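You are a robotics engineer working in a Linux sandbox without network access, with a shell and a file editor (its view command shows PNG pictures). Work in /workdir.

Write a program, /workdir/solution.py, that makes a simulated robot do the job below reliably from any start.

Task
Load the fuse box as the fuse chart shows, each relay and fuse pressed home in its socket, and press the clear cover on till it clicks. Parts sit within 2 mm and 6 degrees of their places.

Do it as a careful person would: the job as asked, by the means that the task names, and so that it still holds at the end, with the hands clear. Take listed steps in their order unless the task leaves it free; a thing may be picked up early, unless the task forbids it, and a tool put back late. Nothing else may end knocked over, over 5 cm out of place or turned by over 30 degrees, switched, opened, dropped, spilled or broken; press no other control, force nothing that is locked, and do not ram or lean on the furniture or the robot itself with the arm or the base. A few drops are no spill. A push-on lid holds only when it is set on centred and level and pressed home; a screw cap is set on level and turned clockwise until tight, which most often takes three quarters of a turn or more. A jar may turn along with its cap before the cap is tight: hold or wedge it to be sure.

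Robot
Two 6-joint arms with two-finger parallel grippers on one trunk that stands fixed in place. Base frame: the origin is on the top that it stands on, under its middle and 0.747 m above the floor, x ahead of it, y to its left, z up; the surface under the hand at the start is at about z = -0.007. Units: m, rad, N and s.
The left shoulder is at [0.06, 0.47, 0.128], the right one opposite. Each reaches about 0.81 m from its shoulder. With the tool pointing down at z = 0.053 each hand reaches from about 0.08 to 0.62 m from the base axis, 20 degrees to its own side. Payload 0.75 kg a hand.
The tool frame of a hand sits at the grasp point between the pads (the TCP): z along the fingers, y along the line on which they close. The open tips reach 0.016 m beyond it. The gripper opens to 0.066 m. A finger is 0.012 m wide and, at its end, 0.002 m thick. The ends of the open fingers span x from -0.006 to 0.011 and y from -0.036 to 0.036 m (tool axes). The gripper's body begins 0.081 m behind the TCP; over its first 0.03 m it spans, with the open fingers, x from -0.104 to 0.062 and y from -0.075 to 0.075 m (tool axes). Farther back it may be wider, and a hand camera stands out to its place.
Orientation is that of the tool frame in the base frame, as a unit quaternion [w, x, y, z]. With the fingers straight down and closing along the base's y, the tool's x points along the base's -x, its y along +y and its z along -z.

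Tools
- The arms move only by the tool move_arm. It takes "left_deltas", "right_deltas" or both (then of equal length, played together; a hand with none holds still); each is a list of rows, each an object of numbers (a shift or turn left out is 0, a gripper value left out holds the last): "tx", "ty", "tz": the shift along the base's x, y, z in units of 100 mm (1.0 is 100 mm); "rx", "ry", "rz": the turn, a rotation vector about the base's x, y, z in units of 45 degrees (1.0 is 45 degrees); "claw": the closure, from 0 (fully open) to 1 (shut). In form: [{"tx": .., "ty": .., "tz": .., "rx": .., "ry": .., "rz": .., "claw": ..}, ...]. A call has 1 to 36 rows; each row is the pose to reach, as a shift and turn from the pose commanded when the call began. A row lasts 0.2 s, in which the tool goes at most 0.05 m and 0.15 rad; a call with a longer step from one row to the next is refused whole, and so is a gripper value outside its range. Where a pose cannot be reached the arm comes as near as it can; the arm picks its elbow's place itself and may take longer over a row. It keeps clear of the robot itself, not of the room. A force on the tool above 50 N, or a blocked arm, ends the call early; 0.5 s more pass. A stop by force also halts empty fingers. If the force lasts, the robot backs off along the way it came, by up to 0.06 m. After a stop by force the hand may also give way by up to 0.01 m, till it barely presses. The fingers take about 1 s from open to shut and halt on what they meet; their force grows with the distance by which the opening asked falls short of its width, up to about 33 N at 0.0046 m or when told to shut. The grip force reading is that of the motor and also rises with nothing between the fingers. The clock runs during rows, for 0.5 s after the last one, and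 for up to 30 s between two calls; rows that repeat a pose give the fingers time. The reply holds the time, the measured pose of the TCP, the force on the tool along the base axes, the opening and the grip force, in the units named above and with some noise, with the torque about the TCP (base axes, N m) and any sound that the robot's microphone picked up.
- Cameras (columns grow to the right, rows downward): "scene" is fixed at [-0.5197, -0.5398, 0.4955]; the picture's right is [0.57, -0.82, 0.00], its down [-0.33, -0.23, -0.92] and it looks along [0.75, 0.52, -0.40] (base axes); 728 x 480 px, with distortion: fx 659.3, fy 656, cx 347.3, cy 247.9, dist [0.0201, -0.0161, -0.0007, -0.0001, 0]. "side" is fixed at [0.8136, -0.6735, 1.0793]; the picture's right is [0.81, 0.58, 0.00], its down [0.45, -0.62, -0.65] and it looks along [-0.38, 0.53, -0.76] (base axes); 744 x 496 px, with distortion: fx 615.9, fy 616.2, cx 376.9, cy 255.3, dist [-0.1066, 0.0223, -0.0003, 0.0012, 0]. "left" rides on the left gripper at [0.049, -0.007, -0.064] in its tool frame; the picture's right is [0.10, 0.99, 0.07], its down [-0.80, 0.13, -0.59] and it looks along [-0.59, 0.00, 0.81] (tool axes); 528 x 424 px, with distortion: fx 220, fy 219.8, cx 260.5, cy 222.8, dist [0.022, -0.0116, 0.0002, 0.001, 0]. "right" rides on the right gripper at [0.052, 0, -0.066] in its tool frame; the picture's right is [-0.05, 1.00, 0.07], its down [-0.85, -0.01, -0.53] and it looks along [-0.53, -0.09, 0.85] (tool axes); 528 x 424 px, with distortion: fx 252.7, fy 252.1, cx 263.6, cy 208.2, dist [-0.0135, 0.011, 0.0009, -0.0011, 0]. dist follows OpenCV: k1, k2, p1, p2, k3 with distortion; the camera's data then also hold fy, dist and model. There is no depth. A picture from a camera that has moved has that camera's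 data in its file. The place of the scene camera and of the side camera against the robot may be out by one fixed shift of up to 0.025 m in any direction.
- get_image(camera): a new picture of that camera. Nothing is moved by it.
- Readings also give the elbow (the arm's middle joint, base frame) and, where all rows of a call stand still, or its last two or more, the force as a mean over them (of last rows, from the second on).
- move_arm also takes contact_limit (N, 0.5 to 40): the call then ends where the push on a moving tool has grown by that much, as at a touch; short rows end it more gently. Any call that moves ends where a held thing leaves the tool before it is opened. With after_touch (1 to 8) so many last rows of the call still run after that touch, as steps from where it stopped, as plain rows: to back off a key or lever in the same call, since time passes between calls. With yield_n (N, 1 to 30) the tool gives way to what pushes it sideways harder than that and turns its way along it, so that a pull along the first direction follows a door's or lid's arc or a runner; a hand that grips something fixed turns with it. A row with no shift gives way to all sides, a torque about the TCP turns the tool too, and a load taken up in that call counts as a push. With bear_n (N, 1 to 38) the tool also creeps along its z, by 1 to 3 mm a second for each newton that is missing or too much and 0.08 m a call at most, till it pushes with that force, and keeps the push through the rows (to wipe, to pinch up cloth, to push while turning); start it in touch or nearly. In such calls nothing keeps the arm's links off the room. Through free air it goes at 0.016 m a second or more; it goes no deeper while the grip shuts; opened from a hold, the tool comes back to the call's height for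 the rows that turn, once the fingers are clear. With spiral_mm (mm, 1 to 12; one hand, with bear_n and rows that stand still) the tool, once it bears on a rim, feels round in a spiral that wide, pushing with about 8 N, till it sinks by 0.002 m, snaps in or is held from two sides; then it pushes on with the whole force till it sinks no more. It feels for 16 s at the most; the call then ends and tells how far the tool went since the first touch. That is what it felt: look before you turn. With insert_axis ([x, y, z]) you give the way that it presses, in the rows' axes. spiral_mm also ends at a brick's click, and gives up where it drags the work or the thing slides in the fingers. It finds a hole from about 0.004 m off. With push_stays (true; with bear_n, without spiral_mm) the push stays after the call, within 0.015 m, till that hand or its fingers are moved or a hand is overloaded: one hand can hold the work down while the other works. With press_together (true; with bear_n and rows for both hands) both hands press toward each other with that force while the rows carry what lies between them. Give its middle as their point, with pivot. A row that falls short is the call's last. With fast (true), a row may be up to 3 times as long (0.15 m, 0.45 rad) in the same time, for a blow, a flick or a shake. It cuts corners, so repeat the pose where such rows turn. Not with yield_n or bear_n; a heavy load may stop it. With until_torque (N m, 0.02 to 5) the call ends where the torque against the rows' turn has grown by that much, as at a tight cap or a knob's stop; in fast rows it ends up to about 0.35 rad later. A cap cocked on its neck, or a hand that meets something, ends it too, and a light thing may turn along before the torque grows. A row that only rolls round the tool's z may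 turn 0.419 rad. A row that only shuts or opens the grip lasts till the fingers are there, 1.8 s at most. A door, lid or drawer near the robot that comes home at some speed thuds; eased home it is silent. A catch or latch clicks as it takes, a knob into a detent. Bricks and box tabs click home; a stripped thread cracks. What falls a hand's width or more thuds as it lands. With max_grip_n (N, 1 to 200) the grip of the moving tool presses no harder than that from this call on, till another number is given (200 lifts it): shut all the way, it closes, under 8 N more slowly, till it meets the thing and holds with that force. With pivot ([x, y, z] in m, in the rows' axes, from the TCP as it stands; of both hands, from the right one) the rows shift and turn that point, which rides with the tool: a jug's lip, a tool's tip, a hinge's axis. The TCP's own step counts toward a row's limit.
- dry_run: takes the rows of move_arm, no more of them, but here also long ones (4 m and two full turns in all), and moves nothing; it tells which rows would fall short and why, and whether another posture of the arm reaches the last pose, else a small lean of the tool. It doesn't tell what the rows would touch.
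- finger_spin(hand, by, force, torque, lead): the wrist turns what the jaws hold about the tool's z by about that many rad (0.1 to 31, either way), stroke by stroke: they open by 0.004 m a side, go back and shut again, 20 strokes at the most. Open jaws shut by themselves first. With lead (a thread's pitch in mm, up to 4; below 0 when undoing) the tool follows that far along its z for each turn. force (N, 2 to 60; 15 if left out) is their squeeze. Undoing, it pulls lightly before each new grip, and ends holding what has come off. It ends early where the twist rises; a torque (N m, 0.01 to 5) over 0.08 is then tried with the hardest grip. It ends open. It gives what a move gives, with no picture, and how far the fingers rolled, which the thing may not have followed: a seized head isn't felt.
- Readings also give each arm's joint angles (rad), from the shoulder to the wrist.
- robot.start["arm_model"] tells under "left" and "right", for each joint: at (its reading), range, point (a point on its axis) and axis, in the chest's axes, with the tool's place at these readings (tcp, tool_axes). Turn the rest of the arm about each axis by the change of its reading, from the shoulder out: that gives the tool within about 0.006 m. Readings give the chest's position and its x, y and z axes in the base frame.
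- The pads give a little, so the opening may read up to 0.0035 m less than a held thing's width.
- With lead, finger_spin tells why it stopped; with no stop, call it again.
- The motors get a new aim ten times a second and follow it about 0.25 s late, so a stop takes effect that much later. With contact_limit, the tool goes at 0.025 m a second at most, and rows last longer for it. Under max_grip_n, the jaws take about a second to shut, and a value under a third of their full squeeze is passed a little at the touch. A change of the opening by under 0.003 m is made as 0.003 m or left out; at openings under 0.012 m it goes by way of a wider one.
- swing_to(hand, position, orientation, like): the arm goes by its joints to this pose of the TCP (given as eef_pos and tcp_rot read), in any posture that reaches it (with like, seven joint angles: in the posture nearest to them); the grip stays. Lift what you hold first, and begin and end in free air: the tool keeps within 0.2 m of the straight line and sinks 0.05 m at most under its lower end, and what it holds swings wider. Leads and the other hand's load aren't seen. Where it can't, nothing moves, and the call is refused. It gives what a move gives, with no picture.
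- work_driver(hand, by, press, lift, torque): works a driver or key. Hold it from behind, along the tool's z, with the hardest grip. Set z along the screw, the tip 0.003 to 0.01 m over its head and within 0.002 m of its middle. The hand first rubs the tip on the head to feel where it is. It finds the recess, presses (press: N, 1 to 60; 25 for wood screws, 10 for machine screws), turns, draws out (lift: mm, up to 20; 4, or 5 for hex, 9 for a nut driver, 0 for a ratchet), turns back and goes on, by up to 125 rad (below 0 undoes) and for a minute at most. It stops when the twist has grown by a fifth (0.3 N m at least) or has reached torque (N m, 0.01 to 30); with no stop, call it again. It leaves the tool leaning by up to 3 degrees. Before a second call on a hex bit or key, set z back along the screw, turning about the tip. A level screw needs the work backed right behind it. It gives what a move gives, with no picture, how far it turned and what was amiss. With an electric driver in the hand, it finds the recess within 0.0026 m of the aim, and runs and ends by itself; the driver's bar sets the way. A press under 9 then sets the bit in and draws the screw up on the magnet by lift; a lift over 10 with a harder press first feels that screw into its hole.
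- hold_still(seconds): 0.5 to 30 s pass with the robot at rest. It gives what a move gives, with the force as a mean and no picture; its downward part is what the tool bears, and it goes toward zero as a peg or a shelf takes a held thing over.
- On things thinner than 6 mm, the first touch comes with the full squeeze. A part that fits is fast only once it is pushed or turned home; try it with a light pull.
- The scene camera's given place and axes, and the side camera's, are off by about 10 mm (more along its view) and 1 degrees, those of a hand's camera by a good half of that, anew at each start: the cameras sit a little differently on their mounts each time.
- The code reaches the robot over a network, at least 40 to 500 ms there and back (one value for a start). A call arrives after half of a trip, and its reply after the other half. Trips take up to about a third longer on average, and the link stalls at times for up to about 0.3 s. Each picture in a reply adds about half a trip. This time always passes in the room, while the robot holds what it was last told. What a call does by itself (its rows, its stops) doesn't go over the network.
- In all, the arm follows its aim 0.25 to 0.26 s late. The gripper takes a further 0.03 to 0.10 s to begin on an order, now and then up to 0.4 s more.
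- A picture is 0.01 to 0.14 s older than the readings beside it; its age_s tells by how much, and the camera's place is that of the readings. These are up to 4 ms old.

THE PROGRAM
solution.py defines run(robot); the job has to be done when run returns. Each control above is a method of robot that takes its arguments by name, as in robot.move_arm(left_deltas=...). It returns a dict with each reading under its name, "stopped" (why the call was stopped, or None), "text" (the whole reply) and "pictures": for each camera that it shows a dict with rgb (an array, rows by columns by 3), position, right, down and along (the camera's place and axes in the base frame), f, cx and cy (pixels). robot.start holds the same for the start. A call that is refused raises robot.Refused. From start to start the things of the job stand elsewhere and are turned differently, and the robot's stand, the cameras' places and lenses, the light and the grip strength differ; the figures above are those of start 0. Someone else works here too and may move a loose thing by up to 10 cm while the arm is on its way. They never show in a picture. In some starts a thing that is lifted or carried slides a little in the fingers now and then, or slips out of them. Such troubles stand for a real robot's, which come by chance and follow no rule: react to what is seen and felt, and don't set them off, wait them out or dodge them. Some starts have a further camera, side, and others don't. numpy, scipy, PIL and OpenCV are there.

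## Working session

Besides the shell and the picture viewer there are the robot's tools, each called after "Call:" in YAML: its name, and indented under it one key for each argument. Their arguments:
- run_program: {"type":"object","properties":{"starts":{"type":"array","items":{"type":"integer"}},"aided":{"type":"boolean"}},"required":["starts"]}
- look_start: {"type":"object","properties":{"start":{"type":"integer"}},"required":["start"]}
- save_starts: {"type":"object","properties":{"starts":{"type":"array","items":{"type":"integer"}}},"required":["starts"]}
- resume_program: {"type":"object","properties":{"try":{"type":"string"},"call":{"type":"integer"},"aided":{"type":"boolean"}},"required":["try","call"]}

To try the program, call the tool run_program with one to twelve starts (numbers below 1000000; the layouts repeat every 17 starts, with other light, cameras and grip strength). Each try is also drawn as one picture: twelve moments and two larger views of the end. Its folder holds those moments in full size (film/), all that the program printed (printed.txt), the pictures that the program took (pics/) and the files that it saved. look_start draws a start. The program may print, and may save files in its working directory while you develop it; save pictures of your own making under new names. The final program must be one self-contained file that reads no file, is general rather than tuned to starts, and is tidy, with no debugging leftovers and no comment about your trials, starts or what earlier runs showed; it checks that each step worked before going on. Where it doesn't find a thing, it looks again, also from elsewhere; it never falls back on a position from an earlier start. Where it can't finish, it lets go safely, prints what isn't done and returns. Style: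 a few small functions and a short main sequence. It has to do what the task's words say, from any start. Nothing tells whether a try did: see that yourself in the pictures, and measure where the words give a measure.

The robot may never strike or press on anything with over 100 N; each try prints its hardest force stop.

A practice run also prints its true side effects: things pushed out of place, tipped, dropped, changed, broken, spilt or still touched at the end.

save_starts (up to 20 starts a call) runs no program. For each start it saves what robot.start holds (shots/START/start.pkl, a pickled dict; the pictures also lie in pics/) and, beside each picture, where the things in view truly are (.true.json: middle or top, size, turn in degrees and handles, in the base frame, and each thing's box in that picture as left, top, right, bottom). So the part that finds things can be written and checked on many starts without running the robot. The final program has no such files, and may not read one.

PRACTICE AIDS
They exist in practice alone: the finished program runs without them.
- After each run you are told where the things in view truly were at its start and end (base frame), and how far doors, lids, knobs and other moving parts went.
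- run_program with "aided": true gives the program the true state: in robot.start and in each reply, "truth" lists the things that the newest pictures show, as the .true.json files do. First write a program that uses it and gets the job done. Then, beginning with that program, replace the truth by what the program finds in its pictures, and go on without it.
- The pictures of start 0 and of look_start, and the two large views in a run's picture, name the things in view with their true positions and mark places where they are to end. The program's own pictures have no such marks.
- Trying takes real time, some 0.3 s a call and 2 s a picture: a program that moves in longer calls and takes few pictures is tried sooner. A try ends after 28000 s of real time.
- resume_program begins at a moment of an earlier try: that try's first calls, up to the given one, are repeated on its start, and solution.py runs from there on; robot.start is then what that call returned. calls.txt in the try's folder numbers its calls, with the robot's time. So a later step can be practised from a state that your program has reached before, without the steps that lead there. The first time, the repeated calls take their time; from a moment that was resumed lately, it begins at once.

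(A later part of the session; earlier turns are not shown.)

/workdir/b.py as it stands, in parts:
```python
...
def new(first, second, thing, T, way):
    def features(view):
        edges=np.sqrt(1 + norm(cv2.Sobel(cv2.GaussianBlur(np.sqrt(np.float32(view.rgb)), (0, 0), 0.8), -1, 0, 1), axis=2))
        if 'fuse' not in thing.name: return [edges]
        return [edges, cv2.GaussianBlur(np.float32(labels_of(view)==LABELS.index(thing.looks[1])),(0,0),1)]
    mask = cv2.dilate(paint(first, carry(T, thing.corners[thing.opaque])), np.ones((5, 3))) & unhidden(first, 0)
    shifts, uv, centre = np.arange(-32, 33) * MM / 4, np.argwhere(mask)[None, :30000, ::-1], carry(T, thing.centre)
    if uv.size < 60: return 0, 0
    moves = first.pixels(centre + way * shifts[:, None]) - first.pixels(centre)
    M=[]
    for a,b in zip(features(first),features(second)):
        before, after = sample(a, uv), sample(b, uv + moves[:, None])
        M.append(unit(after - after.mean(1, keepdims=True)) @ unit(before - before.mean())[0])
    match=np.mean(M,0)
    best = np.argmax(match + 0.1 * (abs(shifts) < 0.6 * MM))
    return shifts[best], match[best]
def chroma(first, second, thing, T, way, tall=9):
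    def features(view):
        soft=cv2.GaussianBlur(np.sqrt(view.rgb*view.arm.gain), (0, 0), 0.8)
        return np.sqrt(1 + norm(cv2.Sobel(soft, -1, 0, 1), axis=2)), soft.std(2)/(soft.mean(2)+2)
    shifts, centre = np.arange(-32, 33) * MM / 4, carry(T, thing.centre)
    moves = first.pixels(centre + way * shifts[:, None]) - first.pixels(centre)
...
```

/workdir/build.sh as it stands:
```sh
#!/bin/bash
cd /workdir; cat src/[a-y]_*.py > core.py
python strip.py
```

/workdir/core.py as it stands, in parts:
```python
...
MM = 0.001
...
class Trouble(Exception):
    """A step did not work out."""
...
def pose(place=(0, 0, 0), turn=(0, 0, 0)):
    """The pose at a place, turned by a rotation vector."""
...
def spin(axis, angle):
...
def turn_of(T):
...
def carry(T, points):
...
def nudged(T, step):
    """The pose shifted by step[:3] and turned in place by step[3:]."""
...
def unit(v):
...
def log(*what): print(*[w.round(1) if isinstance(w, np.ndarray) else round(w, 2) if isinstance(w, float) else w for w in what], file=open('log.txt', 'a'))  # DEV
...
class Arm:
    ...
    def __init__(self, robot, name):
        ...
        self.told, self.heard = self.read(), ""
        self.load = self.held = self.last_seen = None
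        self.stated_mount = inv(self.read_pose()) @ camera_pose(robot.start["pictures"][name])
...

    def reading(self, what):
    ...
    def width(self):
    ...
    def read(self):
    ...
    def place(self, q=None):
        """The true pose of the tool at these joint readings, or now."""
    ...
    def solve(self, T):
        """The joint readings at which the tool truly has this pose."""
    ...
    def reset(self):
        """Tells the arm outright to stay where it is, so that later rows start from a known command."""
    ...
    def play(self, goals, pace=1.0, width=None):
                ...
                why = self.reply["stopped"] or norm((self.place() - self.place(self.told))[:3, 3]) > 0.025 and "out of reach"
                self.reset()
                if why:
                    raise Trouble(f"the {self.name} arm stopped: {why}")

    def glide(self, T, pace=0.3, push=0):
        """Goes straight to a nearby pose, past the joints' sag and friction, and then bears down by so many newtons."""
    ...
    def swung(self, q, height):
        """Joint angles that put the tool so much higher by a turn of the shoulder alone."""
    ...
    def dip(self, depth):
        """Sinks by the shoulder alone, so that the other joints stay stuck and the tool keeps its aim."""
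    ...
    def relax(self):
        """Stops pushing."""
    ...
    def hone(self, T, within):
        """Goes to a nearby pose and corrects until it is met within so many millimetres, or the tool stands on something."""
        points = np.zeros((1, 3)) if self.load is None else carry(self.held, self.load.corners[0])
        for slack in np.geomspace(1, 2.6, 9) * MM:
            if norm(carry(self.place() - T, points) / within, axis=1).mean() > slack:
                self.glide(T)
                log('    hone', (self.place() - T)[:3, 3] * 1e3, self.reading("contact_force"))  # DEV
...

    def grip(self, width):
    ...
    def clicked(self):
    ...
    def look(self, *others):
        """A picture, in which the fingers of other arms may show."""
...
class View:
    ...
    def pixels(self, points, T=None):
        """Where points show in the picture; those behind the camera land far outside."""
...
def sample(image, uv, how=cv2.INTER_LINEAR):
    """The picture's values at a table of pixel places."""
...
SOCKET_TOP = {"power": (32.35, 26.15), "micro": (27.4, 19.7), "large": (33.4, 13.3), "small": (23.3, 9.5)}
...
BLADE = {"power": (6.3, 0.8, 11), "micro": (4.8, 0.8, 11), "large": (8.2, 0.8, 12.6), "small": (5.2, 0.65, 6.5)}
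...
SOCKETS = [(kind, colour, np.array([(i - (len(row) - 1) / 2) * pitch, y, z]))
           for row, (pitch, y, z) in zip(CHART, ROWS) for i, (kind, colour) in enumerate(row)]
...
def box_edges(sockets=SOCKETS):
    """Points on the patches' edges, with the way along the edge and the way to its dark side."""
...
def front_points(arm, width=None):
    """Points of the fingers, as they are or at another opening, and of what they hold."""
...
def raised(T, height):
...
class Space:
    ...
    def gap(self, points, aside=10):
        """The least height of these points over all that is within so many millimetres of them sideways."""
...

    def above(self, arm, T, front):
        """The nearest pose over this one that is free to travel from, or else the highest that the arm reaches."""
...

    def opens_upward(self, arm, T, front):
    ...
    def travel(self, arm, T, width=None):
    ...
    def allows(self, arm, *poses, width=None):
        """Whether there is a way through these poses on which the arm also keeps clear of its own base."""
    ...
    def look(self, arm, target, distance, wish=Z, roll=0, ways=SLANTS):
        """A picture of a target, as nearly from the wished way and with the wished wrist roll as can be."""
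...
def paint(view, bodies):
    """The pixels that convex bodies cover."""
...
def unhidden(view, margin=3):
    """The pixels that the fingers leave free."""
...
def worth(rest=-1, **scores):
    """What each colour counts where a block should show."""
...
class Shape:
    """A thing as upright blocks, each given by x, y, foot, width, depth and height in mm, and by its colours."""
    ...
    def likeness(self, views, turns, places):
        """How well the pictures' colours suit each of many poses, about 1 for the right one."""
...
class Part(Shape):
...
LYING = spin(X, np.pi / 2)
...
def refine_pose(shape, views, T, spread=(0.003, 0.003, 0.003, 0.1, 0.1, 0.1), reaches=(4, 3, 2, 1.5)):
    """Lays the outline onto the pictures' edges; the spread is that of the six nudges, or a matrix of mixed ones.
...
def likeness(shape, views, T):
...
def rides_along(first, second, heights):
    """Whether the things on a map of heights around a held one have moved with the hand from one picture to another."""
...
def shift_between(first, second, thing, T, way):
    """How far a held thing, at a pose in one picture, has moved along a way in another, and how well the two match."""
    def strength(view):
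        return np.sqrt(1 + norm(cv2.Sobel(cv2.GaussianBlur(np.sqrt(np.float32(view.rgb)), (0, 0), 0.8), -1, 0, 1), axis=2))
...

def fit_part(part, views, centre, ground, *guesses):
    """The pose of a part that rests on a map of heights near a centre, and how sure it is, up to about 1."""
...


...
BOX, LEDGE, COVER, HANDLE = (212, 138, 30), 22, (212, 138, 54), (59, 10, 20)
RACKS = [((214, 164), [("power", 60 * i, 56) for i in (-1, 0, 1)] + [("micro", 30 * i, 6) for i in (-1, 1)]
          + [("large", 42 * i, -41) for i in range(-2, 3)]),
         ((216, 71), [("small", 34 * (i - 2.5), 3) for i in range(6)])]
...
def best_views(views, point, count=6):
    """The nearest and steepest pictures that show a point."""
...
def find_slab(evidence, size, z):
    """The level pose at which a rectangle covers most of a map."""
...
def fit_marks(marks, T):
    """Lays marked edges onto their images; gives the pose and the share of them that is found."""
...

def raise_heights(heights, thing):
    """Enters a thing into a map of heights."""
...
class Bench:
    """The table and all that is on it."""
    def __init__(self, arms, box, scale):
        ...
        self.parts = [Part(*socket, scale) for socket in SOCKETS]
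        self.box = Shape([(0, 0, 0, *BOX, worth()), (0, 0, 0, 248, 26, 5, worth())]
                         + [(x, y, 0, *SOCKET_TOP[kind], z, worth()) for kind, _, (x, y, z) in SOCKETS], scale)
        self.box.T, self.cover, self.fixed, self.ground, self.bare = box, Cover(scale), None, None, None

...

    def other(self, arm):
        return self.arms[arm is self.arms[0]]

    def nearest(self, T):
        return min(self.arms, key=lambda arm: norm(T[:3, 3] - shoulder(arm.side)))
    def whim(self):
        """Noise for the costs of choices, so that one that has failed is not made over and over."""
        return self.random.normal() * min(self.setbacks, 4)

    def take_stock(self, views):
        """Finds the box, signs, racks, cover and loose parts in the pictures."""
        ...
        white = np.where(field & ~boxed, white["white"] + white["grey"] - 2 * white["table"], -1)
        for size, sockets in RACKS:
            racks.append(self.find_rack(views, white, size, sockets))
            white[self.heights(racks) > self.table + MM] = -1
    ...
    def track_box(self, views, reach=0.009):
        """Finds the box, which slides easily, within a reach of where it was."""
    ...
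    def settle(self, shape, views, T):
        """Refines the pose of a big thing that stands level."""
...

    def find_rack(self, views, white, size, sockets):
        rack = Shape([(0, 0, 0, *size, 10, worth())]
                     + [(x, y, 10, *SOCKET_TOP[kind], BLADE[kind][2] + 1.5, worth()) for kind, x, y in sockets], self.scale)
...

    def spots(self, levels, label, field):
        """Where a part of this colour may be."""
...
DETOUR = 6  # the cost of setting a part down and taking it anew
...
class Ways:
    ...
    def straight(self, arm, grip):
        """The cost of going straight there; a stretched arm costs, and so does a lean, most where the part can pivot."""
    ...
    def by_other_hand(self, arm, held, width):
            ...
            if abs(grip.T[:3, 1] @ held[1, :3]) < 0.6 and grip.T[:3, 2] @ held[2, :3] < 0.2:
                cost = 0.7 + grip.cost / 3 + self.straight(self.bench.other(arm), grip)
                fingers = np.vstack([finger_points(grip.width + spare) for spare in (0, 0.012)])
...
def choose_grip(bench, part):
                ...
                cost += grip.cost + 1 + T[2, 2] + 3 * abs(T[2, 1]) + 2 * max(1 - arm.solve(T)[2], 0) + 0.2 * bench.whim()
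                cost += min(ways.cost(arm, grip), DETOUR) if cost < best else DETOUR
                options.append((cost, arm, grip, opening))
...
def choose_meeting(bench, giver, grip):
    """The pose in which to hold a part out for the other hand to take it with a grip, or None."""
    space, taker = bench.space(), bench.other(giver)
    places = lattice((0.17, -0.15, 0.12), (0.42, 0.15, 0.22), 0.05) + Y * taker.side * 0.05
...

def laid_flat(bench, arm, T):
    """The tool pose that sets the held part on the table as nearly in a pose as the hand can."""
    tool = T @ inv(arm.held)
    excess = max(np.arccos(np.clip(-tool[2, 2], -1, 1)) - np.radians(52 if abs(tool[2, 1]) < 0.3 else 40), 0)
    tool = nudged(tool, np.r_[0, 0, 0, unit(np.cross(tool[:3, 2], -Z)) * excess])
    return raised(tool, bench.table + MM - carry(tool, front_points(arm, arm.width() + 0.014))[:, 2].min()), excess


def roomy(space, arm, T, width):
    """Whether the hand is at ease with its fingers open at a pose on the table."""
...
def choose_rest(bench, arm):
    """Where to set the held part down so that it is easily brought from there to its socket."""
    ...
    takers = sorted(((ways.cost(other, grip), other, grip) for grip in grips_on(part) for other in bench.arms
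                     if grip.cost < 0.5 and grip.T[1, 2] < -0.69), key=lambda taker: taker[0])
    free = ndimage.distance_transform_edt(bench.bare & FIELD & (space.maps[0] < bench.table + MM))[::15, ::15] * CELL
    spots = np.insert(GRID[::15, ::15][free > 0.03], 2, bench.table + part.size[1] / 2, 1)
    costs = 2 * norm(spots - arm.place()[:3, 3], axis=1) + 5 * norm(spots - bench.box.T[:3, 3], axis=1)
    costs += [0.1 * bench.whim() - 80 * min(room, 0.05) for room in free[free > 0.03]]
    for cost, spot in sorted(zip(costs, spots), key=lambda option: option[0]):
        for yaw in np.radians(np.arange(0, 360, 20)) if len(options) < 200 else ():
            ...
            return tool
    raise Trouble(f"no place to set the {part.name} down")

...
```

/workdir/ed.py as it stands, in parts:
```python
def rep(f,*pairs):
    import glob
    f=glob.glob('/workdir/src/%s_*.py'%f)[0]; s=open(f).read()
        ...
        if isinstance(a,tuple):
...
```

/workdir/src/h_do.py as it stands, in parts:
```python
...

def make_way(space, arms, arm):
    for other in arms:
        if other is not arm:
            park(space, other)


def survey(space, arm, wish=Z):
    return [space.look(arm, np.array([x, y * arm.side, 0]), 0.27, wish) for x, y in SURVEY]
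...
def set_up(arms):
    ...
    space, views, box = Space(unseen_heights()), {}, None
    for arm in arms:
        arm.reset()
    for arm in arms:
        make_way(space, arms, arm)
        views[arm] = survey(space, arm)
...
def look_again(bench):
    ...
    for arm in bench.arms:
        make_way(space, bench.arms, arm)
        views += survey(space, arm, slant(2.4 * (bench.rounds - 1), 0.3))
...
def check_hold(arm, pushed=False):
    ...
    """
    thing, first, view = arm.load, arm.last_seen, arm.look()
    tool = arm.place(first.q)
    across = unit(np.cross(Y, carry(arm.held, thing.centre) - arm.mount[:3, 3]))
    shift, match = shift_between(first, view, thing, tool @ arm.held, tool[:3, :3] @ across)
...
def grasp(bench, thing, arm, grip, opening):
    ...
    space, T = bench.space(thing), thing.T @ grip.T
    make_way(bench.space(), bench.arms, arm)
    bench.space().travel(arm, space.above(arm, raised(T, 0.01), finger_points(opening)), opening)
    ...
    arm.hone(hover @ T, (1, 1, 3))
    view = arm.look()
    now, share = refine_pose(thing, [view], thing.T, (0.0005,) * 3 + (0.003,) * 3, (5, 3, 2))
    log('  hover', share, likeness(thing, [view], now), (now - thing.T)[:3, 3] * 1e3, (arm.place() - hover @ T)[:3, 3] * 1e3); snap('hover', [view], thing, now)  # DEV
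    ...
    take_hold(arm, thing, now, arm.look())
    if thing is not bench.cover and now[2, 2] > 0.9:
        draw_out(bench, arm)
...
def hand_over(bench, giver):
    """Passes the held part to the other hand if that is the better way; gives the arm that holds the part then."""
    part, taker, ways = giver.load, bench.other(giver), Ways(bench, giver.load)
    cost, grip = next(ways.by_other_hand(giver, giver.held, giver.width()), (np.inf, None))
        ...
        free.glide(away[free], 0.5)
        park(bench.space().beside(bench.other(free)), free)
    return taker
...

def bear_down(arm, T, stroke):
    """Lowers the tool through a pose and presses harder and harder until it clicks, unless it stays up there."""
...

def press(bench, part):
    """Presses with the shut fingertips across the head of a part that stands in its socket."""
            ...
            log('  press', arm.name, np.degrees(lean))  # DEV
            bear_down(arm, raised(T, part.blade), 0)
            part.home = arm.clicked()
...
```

View /workdir/v/p.png

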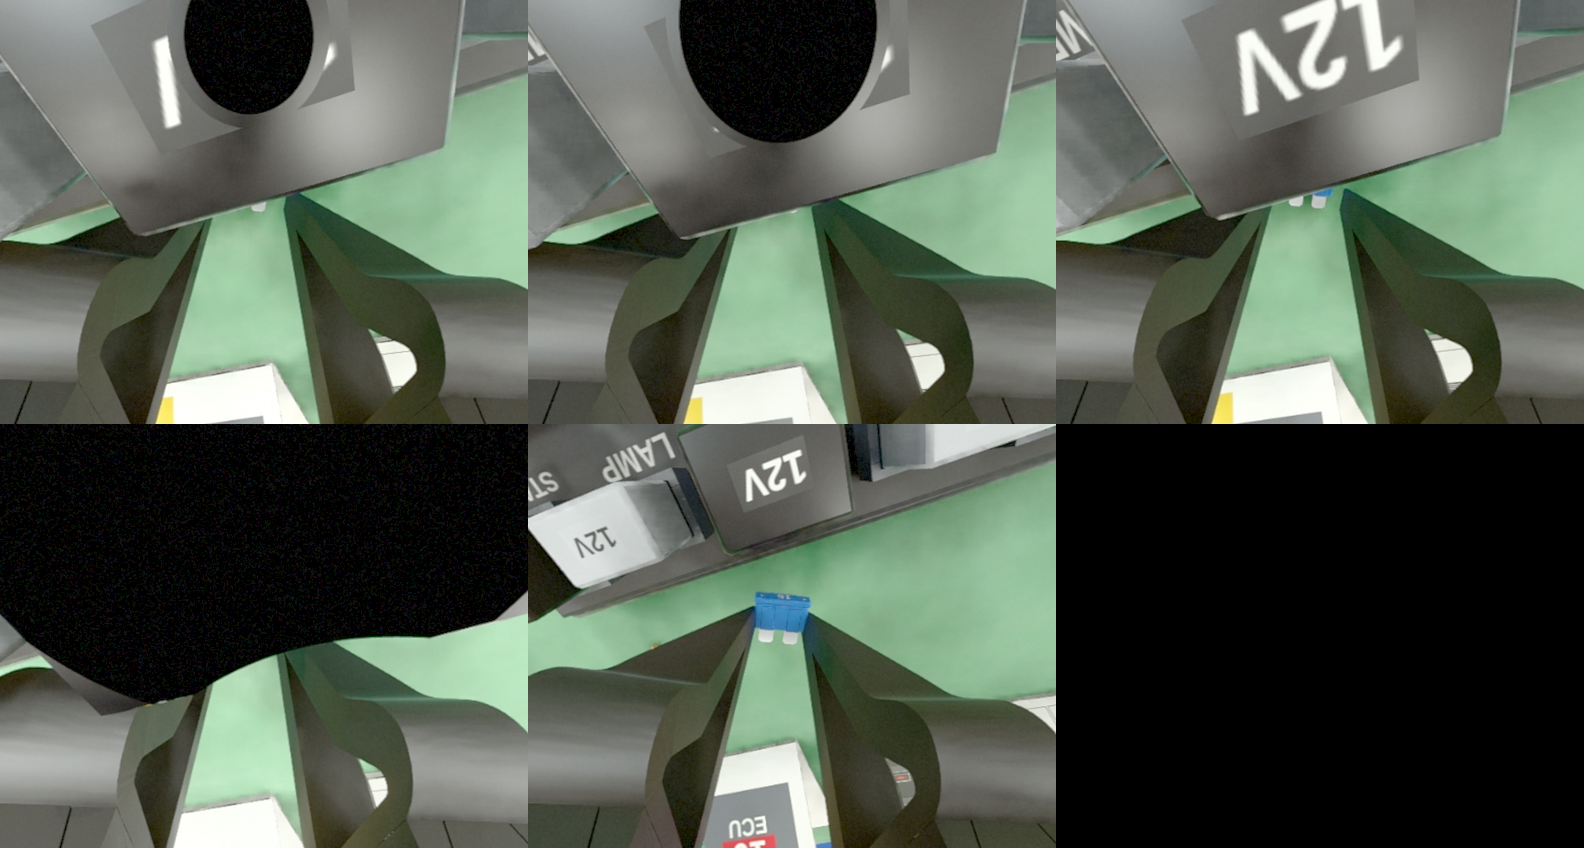

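```bash
cd /workdir && export OMP_NUM_THREADS=1 && cp -r src old/src030 && cat > a.py <<'E'
from ed import rep
rep('f',('RACKS = [','\n\nFit = '),'''RACKS = [((214, 164), [("power", 60 * i, 54.5) for i in (-1, 0, 1)] + [("micro", 30 * i, 4.5) for i in (-1, 1)]
          + [("large", 42 * i, -42.5) for i in range(-2, 3)]),
         ((216, 71), [("small", 34 * (i - 2.5), 5.6) for i in range(6)])]''',
'''    def other(self, arm):
        return self.arms[arm is self.arms[0]]

''','',
("        rack = Shape([(0, 0, 0, *size, 10","    def spots"),'''        sockets = [(kind, None, np.array([x, y, BLADE[kind][2] + 11.5])) for kind, x, y in places]
        rack = Shape([(0, 0, 0, *size, 10, worth()), *socket_blocks(sockets)], self.scale)
        T = self.settle(rack, views, find_slab(white, rack.halves[0] * 2, self.table))[0]
        edges = box_edges(sockets) * [[[self.scale]], [[1]], [[1]]]
        marks = [(view, view.rgb.mean(2, dtype=np.float32), *edges) for view in best_views(views, T[:3, 3], 4)]
        rack.T = max((fit_marks(marks, T @ spin(Z, turn)) for turn in (0, np.pi)), key=lambda fit: fit[1])[0]
        log('rack', [round(fit_marks(marks, T @ spin(Z, turn))[1], 2) for turn in (0, np.pi)], (rack.T - T)[:3, 3] * 1e3)  # DEV
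        return rack

''','def find_rack(self, views, white, size, sockets):','def find_rack(self, views, white, size, places):',
'''        for size, sockets in RACKS:
            racks.append(self.find_rack(views, white, size, sockets))''','''        for size, places in RACKS:
            racks.append(self.find_rack(views, white, size, places))''',
('        self.box = Shape([(0, 0, 0, *BOX','        self.box.T, self.cover'),'''        self.box = Shape([(0, 0, 0, *BOX, worth()), (0, 0, 0, 248, 26, 5, worth()), *socket_blocks(SOCKETS)], scale)
''',
'def raise_heights(','''def socket_blocks(sockets):
    return [(x, y, 0, *SOCKET_TOP[kind], z, worth()) for kind, _, (x, y, z) in sockets]


def raise_heights(''',
'''        return self.random.normal() * min(self.setbacks, 4)''','''        return self.random.normal() * min(self.setbacks, 4)''')
rep('b','self.load = self.held = self.last_seen = None','self.other = self.load = self.held = self.last_seen = None',
'''                self.reset()
                if why:''','''                for arm in (self, self.other):
                    arm.reset()
                if why:''',
'''        for slack in np.geomspace(1, 2.6, 9) * MM:
            if norm(carry(self.place() - T, points) / within, axis=1).mean() > slack:
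''','''        for step, slack in enumerate(np.geomspace(1, 2.6, 9) * MM):
            if norm(carry(self.place() - T, points) / within, axis=1).mean() > slack:
                if step == 6:
                    self.reset()
''')
rep('e',('    def strength(view):','def fit_part'),'''    def features(view):
        soft = cv2.GaussianBlur(np.sqrt(view.rgb * view.arm.gain), (0, 0), 0.8)
        edges, colourfulness = np.sqrt(1 + norm(cv2.Sobel(soft, -1, 0, 1), axis=2)), soft.std(2) / (soft.mean(2) + 2)
        return [edges, colourfulness] if "fuse" in thing.name else [edges]

    shifts, centre, matches = np.arange(-32, 33) * MM / 4, carry(T, thing.centre), []
    moves = first.pixels(centre + way * shifts[:, None]) - first.pixels(centre)
    for before, after, margin in zip(features(first), features(second), (5, 9)):
        mask = cv2.dilate(paint(first, carry(T, thing.corners[thing.opaque])), np.ones((margin, 3))) & unhidden(first, 0)
        uv = np.argwhere(mask)[None, :30000, ::-1]
        if uv.size < 60:
            return 0, 0
        before, after = sample(before, uv), sample(after, uv + moves[:, None])
        matches.append(unit(after - after.mean(1, keepdims=True)) @ unit(before - before.mean())[0])
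    match = np.mean(matches, 0)
    best = np.argmax(match + 0.1 * (abs(shifts) < 0.6 * MM))
    return shifts[best], match[best]


''')
rep('d','    def above(self','''    def hides(self, thing, camera):
        return self.gap(np.linspace(carry(thing.T, thing.centre), camera[:3, 3], 40)[3:], 2) < 0

    def above(self''')
rep('g','self.straight(self.bench.other(arm), grip)','self.straight(arm.other, grip)','bench.space(), bench.other(giver)','bench.space(), giver.other',
'''                cost += min(ways.cost(arm, grip), DETOUR) if cost < best else DETOUR''','''                cost += space.hides(part, T @ arm.mount) + (min(ways.cost(arm, grip), DETOUR) if cost < best else DETOUR)''',
('def laid_flat','def roomy'),'''def laid_flat(bench, arm, T):
    """Tool poses that set the held part on the table about in a pose, each after the angle by which it is left to tip."""
    for flip, steepest in product((0, np.pi), (0.9, 0.65, 0)):
        tool = T @ spin(Z, flip) @ inv(arm.held)
        excess = max(np.arccos(np.clip(-tool[2, 2], -1, 1)) - steepest, 0)
        yield excess, nudged(tool, np.r_[0, 0, 0, unit(np.cross(tool[:3, 2], -Z)) * excess])


''',
('    for cost, spot in sorted(zip(costs, spots)','    raise Trouble(f"no place'),'''    front = front_points(arm, arm.width() + 0.014)
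    for cost, spot in sorted(zip(costs, spots), key=lambda option: option[0]):
        for yaw in np.radians(np.arange(0, 360, 20)) if len(options) < 300 else ():
            T = pose(spot, Z * yaw) @ LYING
            for excess, tool in sorted(laid_flat(arm, T), key=lambda laid: laid[0]):
                tool = raised(tool, bench.table + MM - carry(tool, front)[:, 2].min())
                if roomy(space, arm, tool, arm.width()):
                    onward = next((more for more, other, grip in takers if roomy(space, other, T @ grip.T, grip.width)), 8)
                    options.append((cost + onward + 4 * excess**2 + 0.2 * abs(arm.solve(tool) - arm.read()).max(), tool))
                    break
    for _, tool in sorted(options, key=lambda option: option[0]):
        if space.opens_upward(arm, tool, front) and space.allows(arm, space.above(arm, tool, front), tool):
            return tool
''','def laid_flat(bench, arm, T)','def laid_flat(arm, T)',
'''grip.T[1, 2] < -0.69), key=lambda taker: taker[0])
''','''grip.T[1, 2] < -0.69), key=lambda taker: taker[0])
    takers = [taker for taker in takers if taker[0] < 8]
''')
rep('h','''def make_way(space, arms, arm):
    for other in arms:
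        if other is not arm:
            park(space, other)


''','',
'''    for arm in arms:
        arm.reset()
    for arm in arms:
        make_way(space, arms, arm)''','''    for arm, other in zip(arms, arms[::-1]):
        arm.other = other
        arm.reset()
    for arm in arms:
        park(space, arm.other)''',
'bench.other(giver)','giver.other','bench.other(free)','free.other',
('    view = arm.look()\n    now, share','    if thing is not bench.cover and now'),'''    view, hidden = arm.look(), space.hides(thing, T @ arm.mount)
    now, share = refine_pose(thing, [] if hidden else [view], thing.T, (0.0005,) * 3 + (0.003,) * 3, (5, 3, 2))
    log('  hover', share, likeness(thing, [view], now), (now - thing.T)[:3, 3] * 1e3, (arm.place() - hover @ T)[:3, 3] * 1e3, 'hidden' * int(hidden)); snap('hover', [view], thing, now)  # DEV
    if not hidden and share + likeness(thing, [view], now) / 4 < 0.2:
        raise Trouble(f"the {thing.name} has moved")
    pinch(arm, thing, now, grip)
    take_hold(arm, thing, now, None if hidden else arm.look())
''',
'''    thing, first, view = arm.load, arm.last_seen, arm.look()
    tool = arm.place(first.q)
''','''    thing, view = arm.load, arm.look()
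    first = arm.last_seen or view
    tool = arm.place(first.q)
''',
('def bear_down','def press'),'''def bear_down(arm, T, least, most):
    """Lowers the tool through a pose and presses harder and harder until it clicks; gives how deep it got.

    It gives up where a firm push leaves it short of the least depth, or where it sinks beyond the most.
    """
    arm.heard = ""
    with suppress(Trouble):
        arm.dip((arm.place() - T)[2, 3] + 0.004)
        for push in (11, 20, 28, 35, 41, 46):
            depth, force = (T - arm.place())[2, 3], arm.reading("contact_force")
            log('  push', push, (arm.place() - T)[:3, 3] * 1e3, arm.reading('contact_force'))  # DEV
            if arm.clicked() or push > 25 and depth < least or depth > most or norm(force) > 40:
                break
            arm.glide(raised(T, -depth - 0.004), 0.2, push)
        log('  push', push, (arm.place() - T)[:3, 3] * 1e3, arm.reading('contact_force'), arm.heard)  # DEV
    arm.relax()
    return (T - arm.place())[2, 3]


def seen_in_slots(bench, arm):
    part = arm.load
    with suppress(Trouble):
        box = bench.track_box([check_hold(arm, pushed=True)], 0.012)
        off = (inv(box @ part.socket) @ arm.place() @ arm.held)[:3, 3]
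        log('  rim', off * 1e3, truly(arm, part, raised(box @ part.socket, part.blade)), truly(arm, bench.box, box))  # DEV
        return norm(off[:2]) < 0.0025 and -0.003 < off[2] < part.blade - 0.004
    return False


def sticks(bench, arm):
    """Draws the held part up a little, and lowers it again if the box comes along."""
    start, view = arm.place(), arm.look()
    arm.glide(raised(start, 0.01), 0.2)
    if not rides_along(view, arm.look(), bench.space().maps[0]):
        return False
    arm.glide(start, 0.2)
    return True


def insert(bench, arm, turn):
    """Sets the held thing into its place, and lets go once it has clicked or stands in its slots."""
    thing, space = arm.load, bench.space()

    def tool_at(box, height):
        return raised(box @ thing.socket @ turn, thing.blade + height) @ inv(arm.held)

    above = space.above(arm, tool_at(bench.box.T, 0), front_points(arm))
    space.travel(arm, above)
    views = [check_hold(arm)]
    box = bench.track_box(views)
    for _ in range(4):
        arm.glide(tool_at(box, 0.008), 0.4)
        box, views = bench.track_box([check_hold(arm), *views], 0.0045), []
        T = tool_at(box @ pose(np.r_[bench.whim(), bench.whim(), 0] * 0.4 * MM), 0)
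        arm.hone(arm.place(arm.swung(arm.solve(T), 0.004)), (0.6, 0.6, 3))
        D = inv(box @ thing.socket @ turn) @ arm.place() @ arm.held; log('  over', D[:3, 3] * 1e3 - Z * thing.blade * 1e3, np.degrees(turn_of(D)), truly(arm, bench.box, box))  # DEV
        slid = bear_down(arm, T, thing.blade / 2 - 0.003, thing.blade + 0.003) > thing.blade + 0.002
        thing.home = thing.seated = arm.clicked()
        if not thing.home and thing is not bench.cover:
            thing.seated = not slid and seen_in_slots(bench, arm) or sticks(bench, arm)
        if thing.seated:
            let_go(arm, 0.008 if "fuse" in thing.name else 0.005)
            return arm.glide(above, 0.4)
        if slid:
            break
    raise Trouble(f"the {thing.name} did not go into its place")


''','bear_down(arm, raised(T, part.blade), 0)','bear_down(arm, raised(T, part.blade), -0.003, part.blade + 0.004)')
s=open('src/h_do.py').read()
s=s.replace('make_way(space, bench.arms, arm)','park(space, arm.other)').replace('make_way(bench.space(), bench.arms, arm)','park(bench.space(), arm.other)')
open('src/h_do.py','w').write(s)
E
python a.py && ./build.sh; grep -n "make_way\|\.other(" src/*.py ex.py tp.py; grep -n "def attach" -A6 ex.py | head -3; cat tp.py | head -40
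```

```text
1744 lines
tp.py:46:                    P,g2=m; o=b.other(arm); sp=b.space(); s+='H'+'*'*int(P[2,2]<.9)
7:def attach(robot,f):
8-    b=pickle.load(open(f,'rb')); r=Rec(robot); r.n=b.calls; r.G=getattr(b,'G',None)
9-    for a in b.arms:
"planner test on saved benches"
from dev import *
import glob
class Kin:
    class Refused(Exception): pass
    def dry_run(s,**k): return {'text':''}
def setq(a,q,w=None):
    T=links(a.side,q)[6]; a.reply=dict(a.reply); a.told=q
    a.reply[a.name+'_eef_pos']=T[:3,3]; a.reply[a.name+'_tcp_rot']=np.roll(Rotation.from_matrix(T[:3,:3]).as_quat(),1)
    if w is not None: a.reply[a.name+'_gripper_width']=w
def parked(b):
    for a in b.arms: a.robot=Kin(); a.load=None; setq(a,a.solve(pose((0.27,0.47*a.side,0.2))@DOWN),OPEN)
def fresh(st):
    f=glob.glob('/tmp/b%d.pkl'%st) or sorted(glob.glob('runs/*_start%d/s[0-9][0-9].pkl'%st)); o=pickle.load(open(f[-1],'rb'))
    b=Bench(o.arms,o.box.T,o.scale); b.fixed,b.ground,b.bare=o.fixed,o.ground,o.bare; b.cover.T=b.cover.rest=o.cover.T
    for p,q in zip(b.parts,o.parts): p.T=q.T
    return b
def carry_test(b,arm,p,g,turn=None):
    T=p.T@g.T; sp=b.space(p); arm.held=inv(g.T); arm.load=p; p.T=None; setq(arm,arm.solve(T),g.width); setq(arm,arm.solve(sp.above(arm,T,front_points(arm))))
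    if turn is None: turn=seat_for(b,sp,arm,p,arm.held,0)
    if turn is None: return None
    S=raised(b.box.T@p.socket@turn,p.blade)@g.T; front=np.vstack([front_points(arm),finger_points(0)]); A=sp.above(arm,S,front_points(arm))
    ok=sp.route(arm,A,front) is not None
    return ('!' if (inv(b.box.T)@S)[1,2]>0 else '^')+'%.0f'%np.degrees(np.arccos(-S[2,2]))+('' if ok else ' NOWAY(%.0f %.0f)'%(sp.clearance(arm,arm.read(),front)*1e3,sp.clearance(arm,arm.solve(A),front)*1e3))
core.log=lambda *a: None
if __name__=='__main__':
  for st in map(int,sys.argv[1:]):
    b=fresh(st); t0=time.time(); res=[]
    for p in b.parts:
        s=''
        if p.T is None: s='none'
        else:
          try:
            for k in range(4):
                parked(b); arm,g,op=choose_grip(b,p); T=p.T@g.T; sn=snugness(b.space(p),T,g.width)[0]
                s+=arm.name[0]+('' if g.T[2,0]>0 else 'A')+('%d'%g.axis if g.axis else '')+('(%.0f,%.0f)'%(g.cost,sn) if g.cost+sn>1.5 else '')
                r=carry_test(b,arm,p,g)
                W=Ways(b,p); c,g2=next(W.by_other_hand(arm,arm.held,arm.width()-MM),(np.inf,None)); c1=W.straight(arm,g); M=None
                if c<c1:
                    P=choose_meeting(b,arm,g2)
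```

```bash
cd /workdir && export OMP_NUM_THREADS=1 && cat > a.py <<'E'
from ed import rep
rep('h','''        thing.home = thing.seated = arm.clicked()
        if not thing.home and thing is not bench.cover:
            thing.seated = not slid and seen_in_slots(bench, arm) or sticks(bench, arm)
''','''        thing.home = arm.clicked()
        thing.seated = thing.home or thing is not bench.cover and not slid and seen_in_slots(bench, arm) or sticks(bench, arm)
''','''        if slid:
            break
''','''        if slid:
            arm.held = inv(raised(T, -depth)) @ T @ arm.held
            break
''','''        slid = bear_down(arm, T, thing.blade / 2 - 0.003, thing.blade + 0.003) > thing.blade + 0.002
        thing.home = arm.clicked()
''','''        depth = bear_down(arm, T, thing.blade / 2 - 0.003, thing.blade + 0.003)
        thing.home, slid = arm.clicked(), depth > thing.blade + 0.002
''','Draws the held part up','Draws the held thing up')
rep('f','''        self.centre, self.rest = self.middles[1], None''','''        self.centre, self.size, self.rest = self.middles[1], np.ptp(self.corners, axis=(0, 1)), None''')
E
python a.py && ./build.sh; sed -i 's/o=b.other(arm)/o=arm.other/' tp.py; cat > a.py <<'E'
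from dev import *
core.log=lambda *w: print(*[x.round(1) if isinstance(x,np.ndarray) else x for x in w]) if w[0]=='rack' else None
Bench.find_parts=lambda *a:None
for run in ('030_start18','030_start19','030_start20','030_start24','030_start25','030_start40'):
    b,V,racks=pickle.load(open('/tmp/%s.pkl'%run,'rb')); b.take_stock(V)
b=pickle.load(open('runs/030_start20/s1663.pkl','rb'))
class R:
    def dry_run(s,**k): return {'text':''}
for a,o in zip(b.arms,b.arms[::-1]): a.robot=R(); a.other=o
arm=[a for a in b.arms if a.load is not None][0]
t=time.time(); print(choose_rest(b,arm),time.time()-t)
E
python a.py
```

```text
1744 lines
rack [np.float64(0.11), np.float64(0.61)] [ 0.6 -0.  -0. ]
rack [np.float64(0.38), np.float64(0.84)] [-0.4 -0.5  0.4]
rack [np.float64(0.2), np.float64(0.68)] [ 0.2 -0.   2.5]
rack [np.float64(0.07), np.float64(0.61)] [-0.1  0.2 -0.4]
rack [np.float64(0.12), np.float64(0.66)] [ 0.4 -0.  -0.4]
rack [np.float64(0.21), np.float64(0.71)] [-0.3  0.   0.4]
rack [np.float64(0.15), np.float64(0.67)] [ 1.3 -0.1 -0.4]
rack [np.float64(0.13), np.float64(0.73)] [-0.  -0.7  0.4]
rack [np.float64(0.17), np.float64(0.75)] [ 0.9 -0.2 -0. ]
rack [np.float64(0.13), np.float64(0.7)] [ 0.2  2.  -0.1]
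rack [np.float64(0.16), np.float64(0.76)] [ 0.6 -0.7  0.6]
rack [np.float64(0.12), np.float64(0.77)] [-0.4  1.   0.4]
[[ 0.5117  0.766   0.389   0.0816]
 [ 0.6098 -0.6428  0.4636 -0.1221]
 [ 0.6052  0.     -0.7961  0.0153]
 [ 0.      0.      0.      1.    ]] 1.4066262245178223
```

Call:
run_program:
  starts: [26,27,28,31,32,33]
  aided: true

```text
start 26: the program ran to its end; ended at 1870 s after 1220 calls; force stops 0; side effects: none; picture: runs/031_start26/film.png
truly, at the start (base frame, m): fuse box middle [0.368, 0.018, 0.013], turned 87.0 degrees; power relay middle [0.232, 0.227, 0.003], turned 30.0 degrees; micro relay middle [0.483, 0.222, 0.0], turned 69.0 degrees; power relay middle [0.385, 0.397, 0.006], turned 157.0 degrees; micro relay middle [0.417, 0.368, 0.009], turned -98.0 degrees; power relay middle [0.442, 0.22, 0.008], turned -158.0 degrees; large blade fuse middle [0.519, 0.094, -0.003], turned 107.0 degrees; large blade fuse middle [0.271, 0.397, 0.003], turned -18.0 degrees; large blade fuse middle [0.183, 0.031, -0.003], turned -112.0 degrees; large blade fuse middle [0.165, 0.35, -0.003], turned 26.0 degrees; large blade fuse middle [0.161, -0.021, -0.003], turned 158.0 degrees; small blade fuse middle [0.492, -0.03, -0.005], turned -118.0 degrees; small blade fuse middle [0.173, -0.122, -0.005], turned 175.0 degrees; small blade fuse middle [0.562, -0.053, -0.005], turned 94.0 degrees; small blade fuse middle [0.339, -0.412, -0.005], turned -71.0 degrees; small blade fuse middle [0.107, -0.221, 0.004], turned -42.0 degrees
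truly, at the end (base frame, m): fuse box middle [0.363, 0.019, 0.013], turned 88.0 degrees; power relay middle [0.324, 0.096, 0.042], turned 88.0 degrees; micro relay middle [0.32, -0.017, 0.041], turned 88.0 degrees; power relay middle [0.318, -0.054, 0.042], turned 88.0 degrees; micro relay middle [0.323, 0.058, 0.041], turned 88.0 degrees; power relay middle [0.321, 0.021, 0.042], turned -92.0 degrees; large blade fuse middle [0.36, -0.056, 0.039], turned 88.0 degrees; large blade fuse middle [0.362, -0.018, 0.039], turned 88.0 degrees; large blade fuse middle [0.363, 0.02, 0.039], turned 88.0 degrees; large blade fuse middle [0.365, 0.057, 0.039], turned 88.0 degrees; large blade fuse middle [0.366, 0.094, 0.039], turned 88.0 degrees; small blade fuse middle [0.399, -0.059, 0.032], turned 88.0 degrees; small blade fuse middle [0.4, -0.028, 0.032], turned -92.0 degrees; small blade fuse middle [0.401, 0.002, 0.032], turned -92.0 degrees; small blade fuse middle [0.402, 0.034, 0.032], turned -92.0 degrees; small blade fuse middle [0.404, 0.064, 0.032], turned 88.0 degrees
calibration rms 0.19 24
roll [-0.4 -0.1 -0.2] 3.2
roll [-0.2  0.2 -1.4] -2.4
A step failed: the orange large fuse is not where it was seen
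A step failed: the yellow small fuse did not go into its place
A step failed: the yellow small fuse did not go into its place
A step failed: the box is not where it was
The fuse box is loaded and its cover is on.
time 1870.1

start 27: the program ran to its end; ended at 1651 s after 1013 calls; force stops 0; side effects: none; picture: runs/031_start27/film.png
truly, at the start (base frame, m): fuse box middle [0.382, 0.027, 0.02], turned -11.0 degrees; power relay middle [0.461, 0.348, 0.009], turned 102.0 degrees; micro relay middle [0.247, 0.267, 0.016], turned 81.0 degrees; power relay middle [0.317, 0.347, 0.019], turned 163.0 degrees; micro relay middle [0.193, 0.106, 0.006], turned 13.0 degrees; power relay middle [0.186, 0.064, 0.009], turned 82.0 degrees; large blade fuse middle [0.182, 0.316, 0.003], turned 94.0 degrees; large blade fuse middle [0.273, 0.4, 0.013], turned 81.0 degrees; large blade fuse middle [0.261, -0.091, 0.003], turned 88.0 degrees; large blade fuse middle [0.366, 0.362, 0.013], turned 164.0 degrees; small blade fuse middle [0.111, -0.262, 0.011], turned 161.0 degrees; small blade fuse middle [0.237, -0.34, 0.001], turned 81.0 degrees; small blade fuse middle [0.281, -0.375, 0.001], turned -84.0 degrees; small blade fuse middle [0.198, -0.011, 0.001], turned -138.0 degrees; small blade fuse middle [0.283, -0.187, 0.001], turned 33.0 degrees; small blade fuse middle [0.314, -0.118, 0.001], turned -6.0 degrees
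truly, at the end (base frame, m): fuse box middle [0.379, 0.02, 0.02], turned -12.0 degrees; power relay middle [0.313, 0.078, 0.049], turned -12.0 degrees; micro relay middle [0.426, 0.054, 0.049], turned -12.0 degrees; power relay middle [0.464, 0.046, 0.05], turned -12.0 degrees; micro relay middle [0.351, 0.07, 0.049], turned -12.0 degrees; power relay middle [0.388, 0.062, 0.049], turned -12.0 degrees; large blade fuse middle [0.304, 0.036, 0.046], turned -12.0 degrees; large blade fuse middle [0.341, 0.028, 0.046], turned 168.0 degrees; large blade fuse middle [0.379, 0.02, 0.046], turned -12.0 degrees; large blade fuse middle [0.417, 0.012, 0.046], turned -12.0 degrees; large blade fuse middle [0.454, 0.004, 0.046], turned 168.0 degrees; small blade fuse middle [0.293, -0.002, 0.039], turned -12.0 degrees; small blade fuse middle [0.325, -0.009, 0.039], turned -12.0 degrees; small blade fuse middle [0.355, -0.016, 0.039], turned 168.0 degrees; small blade fuse middle [0.386, -0.022, 0.039], turned -12.0 degrees; small blade fuse middle [0.417, -0.029, 0.039], turned 168.0 degrees
calibration rms 0.15 24
roll [-0.5 -0.4  0.2] 0.8
roll [-0.1  0.3 -1.3] 1.7
A step failed: the grey micro relay did not go into its place
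A step failed: the green large fuse did not go into its place
The fuse box is loaded and its cover is on.
time 1650.8

start 28: the program ran to its end; ended at 1939 s after 1006 calls; force stops 1, the hardest at 50 N; side effects: none; picture: runs/031_start28/film.png
truly, at the start (base frame, m): fuse box middle [0.383, -0.031, 0.021], turned 179.0 degrees; power relay middle [0.458, 0.39, 0.01], turned 179.0 degrees; micro relay middle [0.496, 0.197, 0.006], turned -154.0 degrees; power relay middle [0.206, 0.242, 0.01], turned 86.0 degrees; micro relay middle [0.371, 0.09, 0.006], turned -72.0 degrees; power relay middle [0.293, 0.458, 0.01], turned 170.0 degrees; large blade fuse middle [0.434, 0.114, 0.003], turned -150.0 degrees; large blade fuse middle [0.407, 0.19, 0.013], turned 85.0 degrees; large blade fuse middle [0.282, 0.143, 0.003], turned -143.0 degrees; large blade fuse middle [0.504, 0.083, 0.003], turned -94.0 degrees; large blade fuse middle [0.174, 0.1, 0.003], turned -31.0 degrees; small blade fuse middle [0.093, -0.227, 0.001], turned -94.0 degrees; small blade fuse middle [0.521, -0.185, 0.001], turned 101.0 degrees; small blade fuse middle [0.238, -0.28, 0.011], turned 56.0 degrees; small blade fuse middle [0.207, -0.031, 0.001], turned 66.0 degrees; small blade fuse middle [0.285, -0.414, 0.001], turned 31.0 degrees
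truly, at the end (base frame, m): fuse box middle [0.39, -0.034, 0.021], turned 178.0 degrees; power relay middle [0.389, -0.079, 0.051], turned 178.0 degrees; micro relay middle [0.35, -0.078, 0.051], turned 178.0 degrees; power relay middle [0.31, -0.076, 0.051], turned 178.0 degrees; micro relay middle [0.429, -0.08, 0.05], turned 178.0 degrees; power relay middle [0.468, -0.082, 0.051], turned 178.0 degrees; large blade fuse middle [0.47, -0.037, 0.047], turned 178.0 degrees; large blade fuse middle [0.43, -0.035, 0.047], turned 178.0 degrees; large blade fuse middle [0.39, -0.034, 0.047], turned 178.0 degrees; large blade fuse middle [0.351, -0.033, 0.048], turned 178.0 degrees; large blade fuse middle [0.311, -0.031, 0.048], turned 178.0 degrees; small blade fuse middle [0.473, 0.004, 0.04], turned -2.0 degrees; small blade fuse middle [0.441, 0.005, 0.04], turned 178.0 degrees; small blade fuse middle [0.408, 0.006, 0.04], turned -2.0 degrees; small blade fuse middle [0.376, 0.007, 0.04], turned 178.0 degrees; small blade fuse middle [0.343, 0.008, 0.04], turned 178.0 degrees
calibration rms 0.2 24
roll [-0.1 -0.3 -0.6] 0.8
roll [ 0.3  0.3 -0. ] -1.8
A step failed: the cover is not where it was seen
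The fuse box is loaded and its cover is on.
time 1938.7

start 31: the program ran to its end; ended at 2112 s after 1409 calls; force stops 0; side effects: none; picture: runs/031_start31/film.png
truly, at the start (base frame, m): fuse box middle [0.25, -0.071, 0.013], turned -81.0 degrees; power relay middle [0.312, 0.254, 0.01], turned 155.0 degrees; micro relay middle [0.367, 0.205, -0.002], turned -28.0 degrees; power relay middle [0.131, 0.27, 0.012], turned 160.0 degrees; micro relay middle [0.236, 0.304, 0.009], turned -92.0 degrees; power relay middle [0.189, 0.355, 0.002], turned 110.0 degrees; large blade fuse middle [0.053, 0.322, -0.005], turned -137.0 degrees; large blade fuse middle [0.106, 0.17, -0.005], turned 1.0 degrees; large blade fuse middle [0.373, 0.086, -0.005], turned 70.0 degrees; large blade fuse middle [0.087, -0.007, -0.005], turned -140.0 degrees; large blade fuse middle [0.375, -0.113, -0.005], turned -170.0 degrees; small blade fuse middle [0.206, -0.569, -0.007], turned 179.0 degrees; small blade fuse middle [0.229, -0.298, 0.003], turned -68.0 degrees; small blade fuse middle [0.141, -0.074, -0.007], turned -66.0 degrees; small blade fuse middle [0.05, -0.143, -0.007], turned -142.0 degrees; small blade fuse middle [0.217, -0.387, 0.003], turned 57.0 degrees
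truly, at the end (base frame, m): fuse box middle [0.254, -0.067, 0.013], turned -82.0 degrees; power relay middle [0.312, -0.142, 0.045], turned -82.0 degrees; micro relay middle [0.307, -0.102, 0.045], turned -82.0 degrees; power relay middle [0.289, 0.022, 0.045], turned -82.0 degrees; micro relay middle [0.295, -0.019, 0.045], turned -82.0 degrees; power relay middle [0.301, -0.06, 0.045], turned 98.0 degrees; large blade fuse middle [0.242, 0.015, 0.041], turned -82.0 degrees; large blade fuse middle [0.248, -0.026, 0.041], turned -82.0 degrees; large blade fuse middle [0.254, -0.067, 0.041], turned -82.0 degrees; large blade fuse middle [0.26, -0.108, 0.041], turned -82.0 degrees; large blade fuse middle [0.266, -0.149, 0.041], turned -82.0 degrees; small blade fuse middle [0.206, -0.569, -0.007], turned 179.0 degrees; small blade fuse middle [0.205, -0.022, 0.034], turned -82.0 degrees; small blade fuse middle [0.21, -0.056, 0.034], turned -82.0 degrees; small blade fuse middle [-0.036, -0.166, -0.007], turned -140.0 degrees; small blade fuse middle [0.129, -0.104, -0.007], turned 20.0 degrees
calibration rms 0.15 24
roll [ 0.4  0.3 -0.9] -2.7
roll [ 0.2  0.3 -0.6] 0.2
A step failed: the tan small fuse is not where it was seen
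A step failed: the red small fuse is not where it was seen
Not done: red small fuse, tan small fuse, yellow small fuse, cover
time 2112.2

start 32: the program ran to its end; ended at 1948 s after 1024 calls; force stops 0; side effects: none; picture: runs/031_start32/film.png
truly, at the start (base frame, m): fuse box middle [0.222, -0.09, 0.019], turned -176.0 degrees; power relay middle [0.383, 0.087, 0.008], turned 179.0 degrees; micro relay middle [0.046, 0.268, 0.015], turned 97.0 degrees; power relay middle [0.328, 0.275, 0.008], turned 16.0 degrees; micro relay middle [0.2, 0.231, 0.015], turned 16.0 degrees; power relay middle [0.055, 0.16, 0.018], turned -85.0 degrees; large blade fuse middle [0.228, 0.149, 0.006], turned 76.0 degrees; large blade fuse middle [0.221, 0.369, 0.002], turned -91.0 degrees; large blade fuse middle [0.098, 0.248, 0.017], turned -80.0 degrees; large blade fuse middle [0.247, 0.26, 0.002], turned 50.0 degrees; large blade fuse middle [0.094, 0.019, 0.002], turned 26.0 degrees; small blade fuse middle [0.295, -0.286, 0.0], turned -25.0 degrees; small blade fuse middle [0.402, -0.095, 0.0], turned -85.0 degrees; small blade fuse middle [0.225, -0.398, 0.01], turned -6.0 degrees; small blade fuse middle [0.406, 0.012, 0.0], turned 179.0 degrees; small blade fuse middle [0.28, -0.417, 0.0], turned -145.0 degrees
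truly, at the end (base frame, m): fuse box middle [0.222, -0.089, 0.019], turned -176.0 degrees; power relay middle [0.225, -0.132, 0.048], turned -176.0 degrees; micro relay middle [0.263, -0.129, 0.048], turned -176.0 degrees; power relay middle [0.301, -0.126, 0.048], turned -176.0 degrees; micro relay middle [0.187, -0.135, 0.047], turned -176.0 degrees; power relay middle [0.15, -0.138, 0.048], turned -176.0 degrees; large blade fuse middle [0.297, -0.083, 0.045], turned -176.0 degrees; large blade fuse middle [0.259, -0.086, 0.045], turned -176.0 degrees; large blade fuse middle [0.222, -0.089, 0.044], turned -176.0 degrees; large blade fuse middle [0.184, -0.092, 0.044], turned -176.0 degrees; large blade fuse middle [0.146, -0.095, 0.044], turned -176.0 degrees; small blade fuse middle [0.297, -0.044, 0.037], turned 4.0 degrees; small blade fuse middle [0.265, -0.047, 0.038], turned -176.0 degrees; small blade fuse middle [0.234, -0.049, 0.038], turned -176.0 degrees; small blade fuse middle [0.203, -0.052, 0.038], turned -176.0 degrees; small blade fuse middle [0.141, -0.056, 0.037], turned -176.0 degrees
calibration rms 0.15 25
roll [-0.3  0.2  0.3] -2.2
roll [0.3 0.5 0.3] 3.4
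A step failed: the yellow large fuse is not where it was seen
A step failed: the right arm stopped: stopped in row 5 (right hand): the held thing l
The fuse box is loaded and its cover is on.
time 1948.0

start 33: the program ran to its end; ended at 1649 s after 976 calls; force stops 0; side effects: none; picture: runs/031_start33/film.png
truly, at the start (base frame, m): fuse box middle [0.334, 0.006, 0.017], turned -95.0 degrees; power relay middle [0.369, 0.383, 0.016], turned -72.0 degrees; micro relay middle [0.189, 0.281, 0.003], turned -171.0 degrees; power relay middle [0.293, 0.42, 0.006], turned -112.0 degrees; micro relay middle [0.512, 0.191, 0.003], turned 107.0 degrees; power relay middle [0.206, 0.033, 0.006], turned -28.0 degrees; large blade fuse middle [0.138, 0.319, 0.0], turned -113.0 degrees; large blade fuse middle [0.35, 0.164, 0.0], turned -8.0 degrees; large blade fuse middle [0.45, 0.151, 0.0], turned -166.0 degrees; large blade fuse middle [0.088, 0.053, 0.0], turned 51.0 degrees; large blade fuse middle [0.482, 0.25, 0.0], turned 157.0 degrees; small blade fuse middle [0.452, -0.022, -0.002], turned -26.0 degrees; small blade fuse middle [0.134, -0.192, -0.002], turned -26.0 degrees; small blade fuse middle [0.124, -0.29, -0.002], turned 138.0 degrees; small blade fuse middle [0.475, -0.177, -0.002], turned -126.0 degrees; small blade fuse middle [0.381, -0.149, -0.002], turned -12.0 degrees
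truly, at the end (base frame, m): fuse box middle [0.329, -0.004, 0.017], turned -96.0 degrees; power relay middle [0.371, -0.008, 0.045], turned -96.0 degrees; micro relay middle [0.375, 0.029, 0.045], turned -96.0 degrees; power relay middle [0.363, -0.083, 0.045], turned -96.0 degrees; micro relay middle [0.367, -0.046, 0.045], turned -96.0 degrees; power relay middle [0.379, 0.067, 0.045], turned -96.0 degrees; large blade fuse middle [0.337, 0.071, 0.042], turned -96.0 degrees; large blade fuse middle [0.333, 0.034, 0.042], turned -96.0 degrees; large blade fuse middle [0.328, -0.004, 0.042], turned -96.0 degrees; large blade fuse middle [0.324, -0.041, 0.042], turned -96.0 degrees; large blade fuse middle [0.32, -0.079, 0.042], turned -96.0 degrees; small blade fuse middle [0.298, 0.077, 0.035], turned 84.0 degrees; small blade fuse middle [0.295, 0.046, 0.035], turned -96.0 degrees; small blade fuse middle [0.292, 0.016, 0.035], turned -96.0 degrees; small blade fuse middle [0.288, -0.015, 0.035], turned -96.0 degrees; small blade fuse middle [0.285, -0.045, 0.035], turned 84.0 degrees
calibration rms 0.13 22
roll [ 0.6  0.3 -0.4] -1.0
roll [ 0.  -0.2  0.1] -0.6
A step failed: the green large fuse did not go into its place
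The fuse box is loaded and its cover is on.
time 1648.8
```

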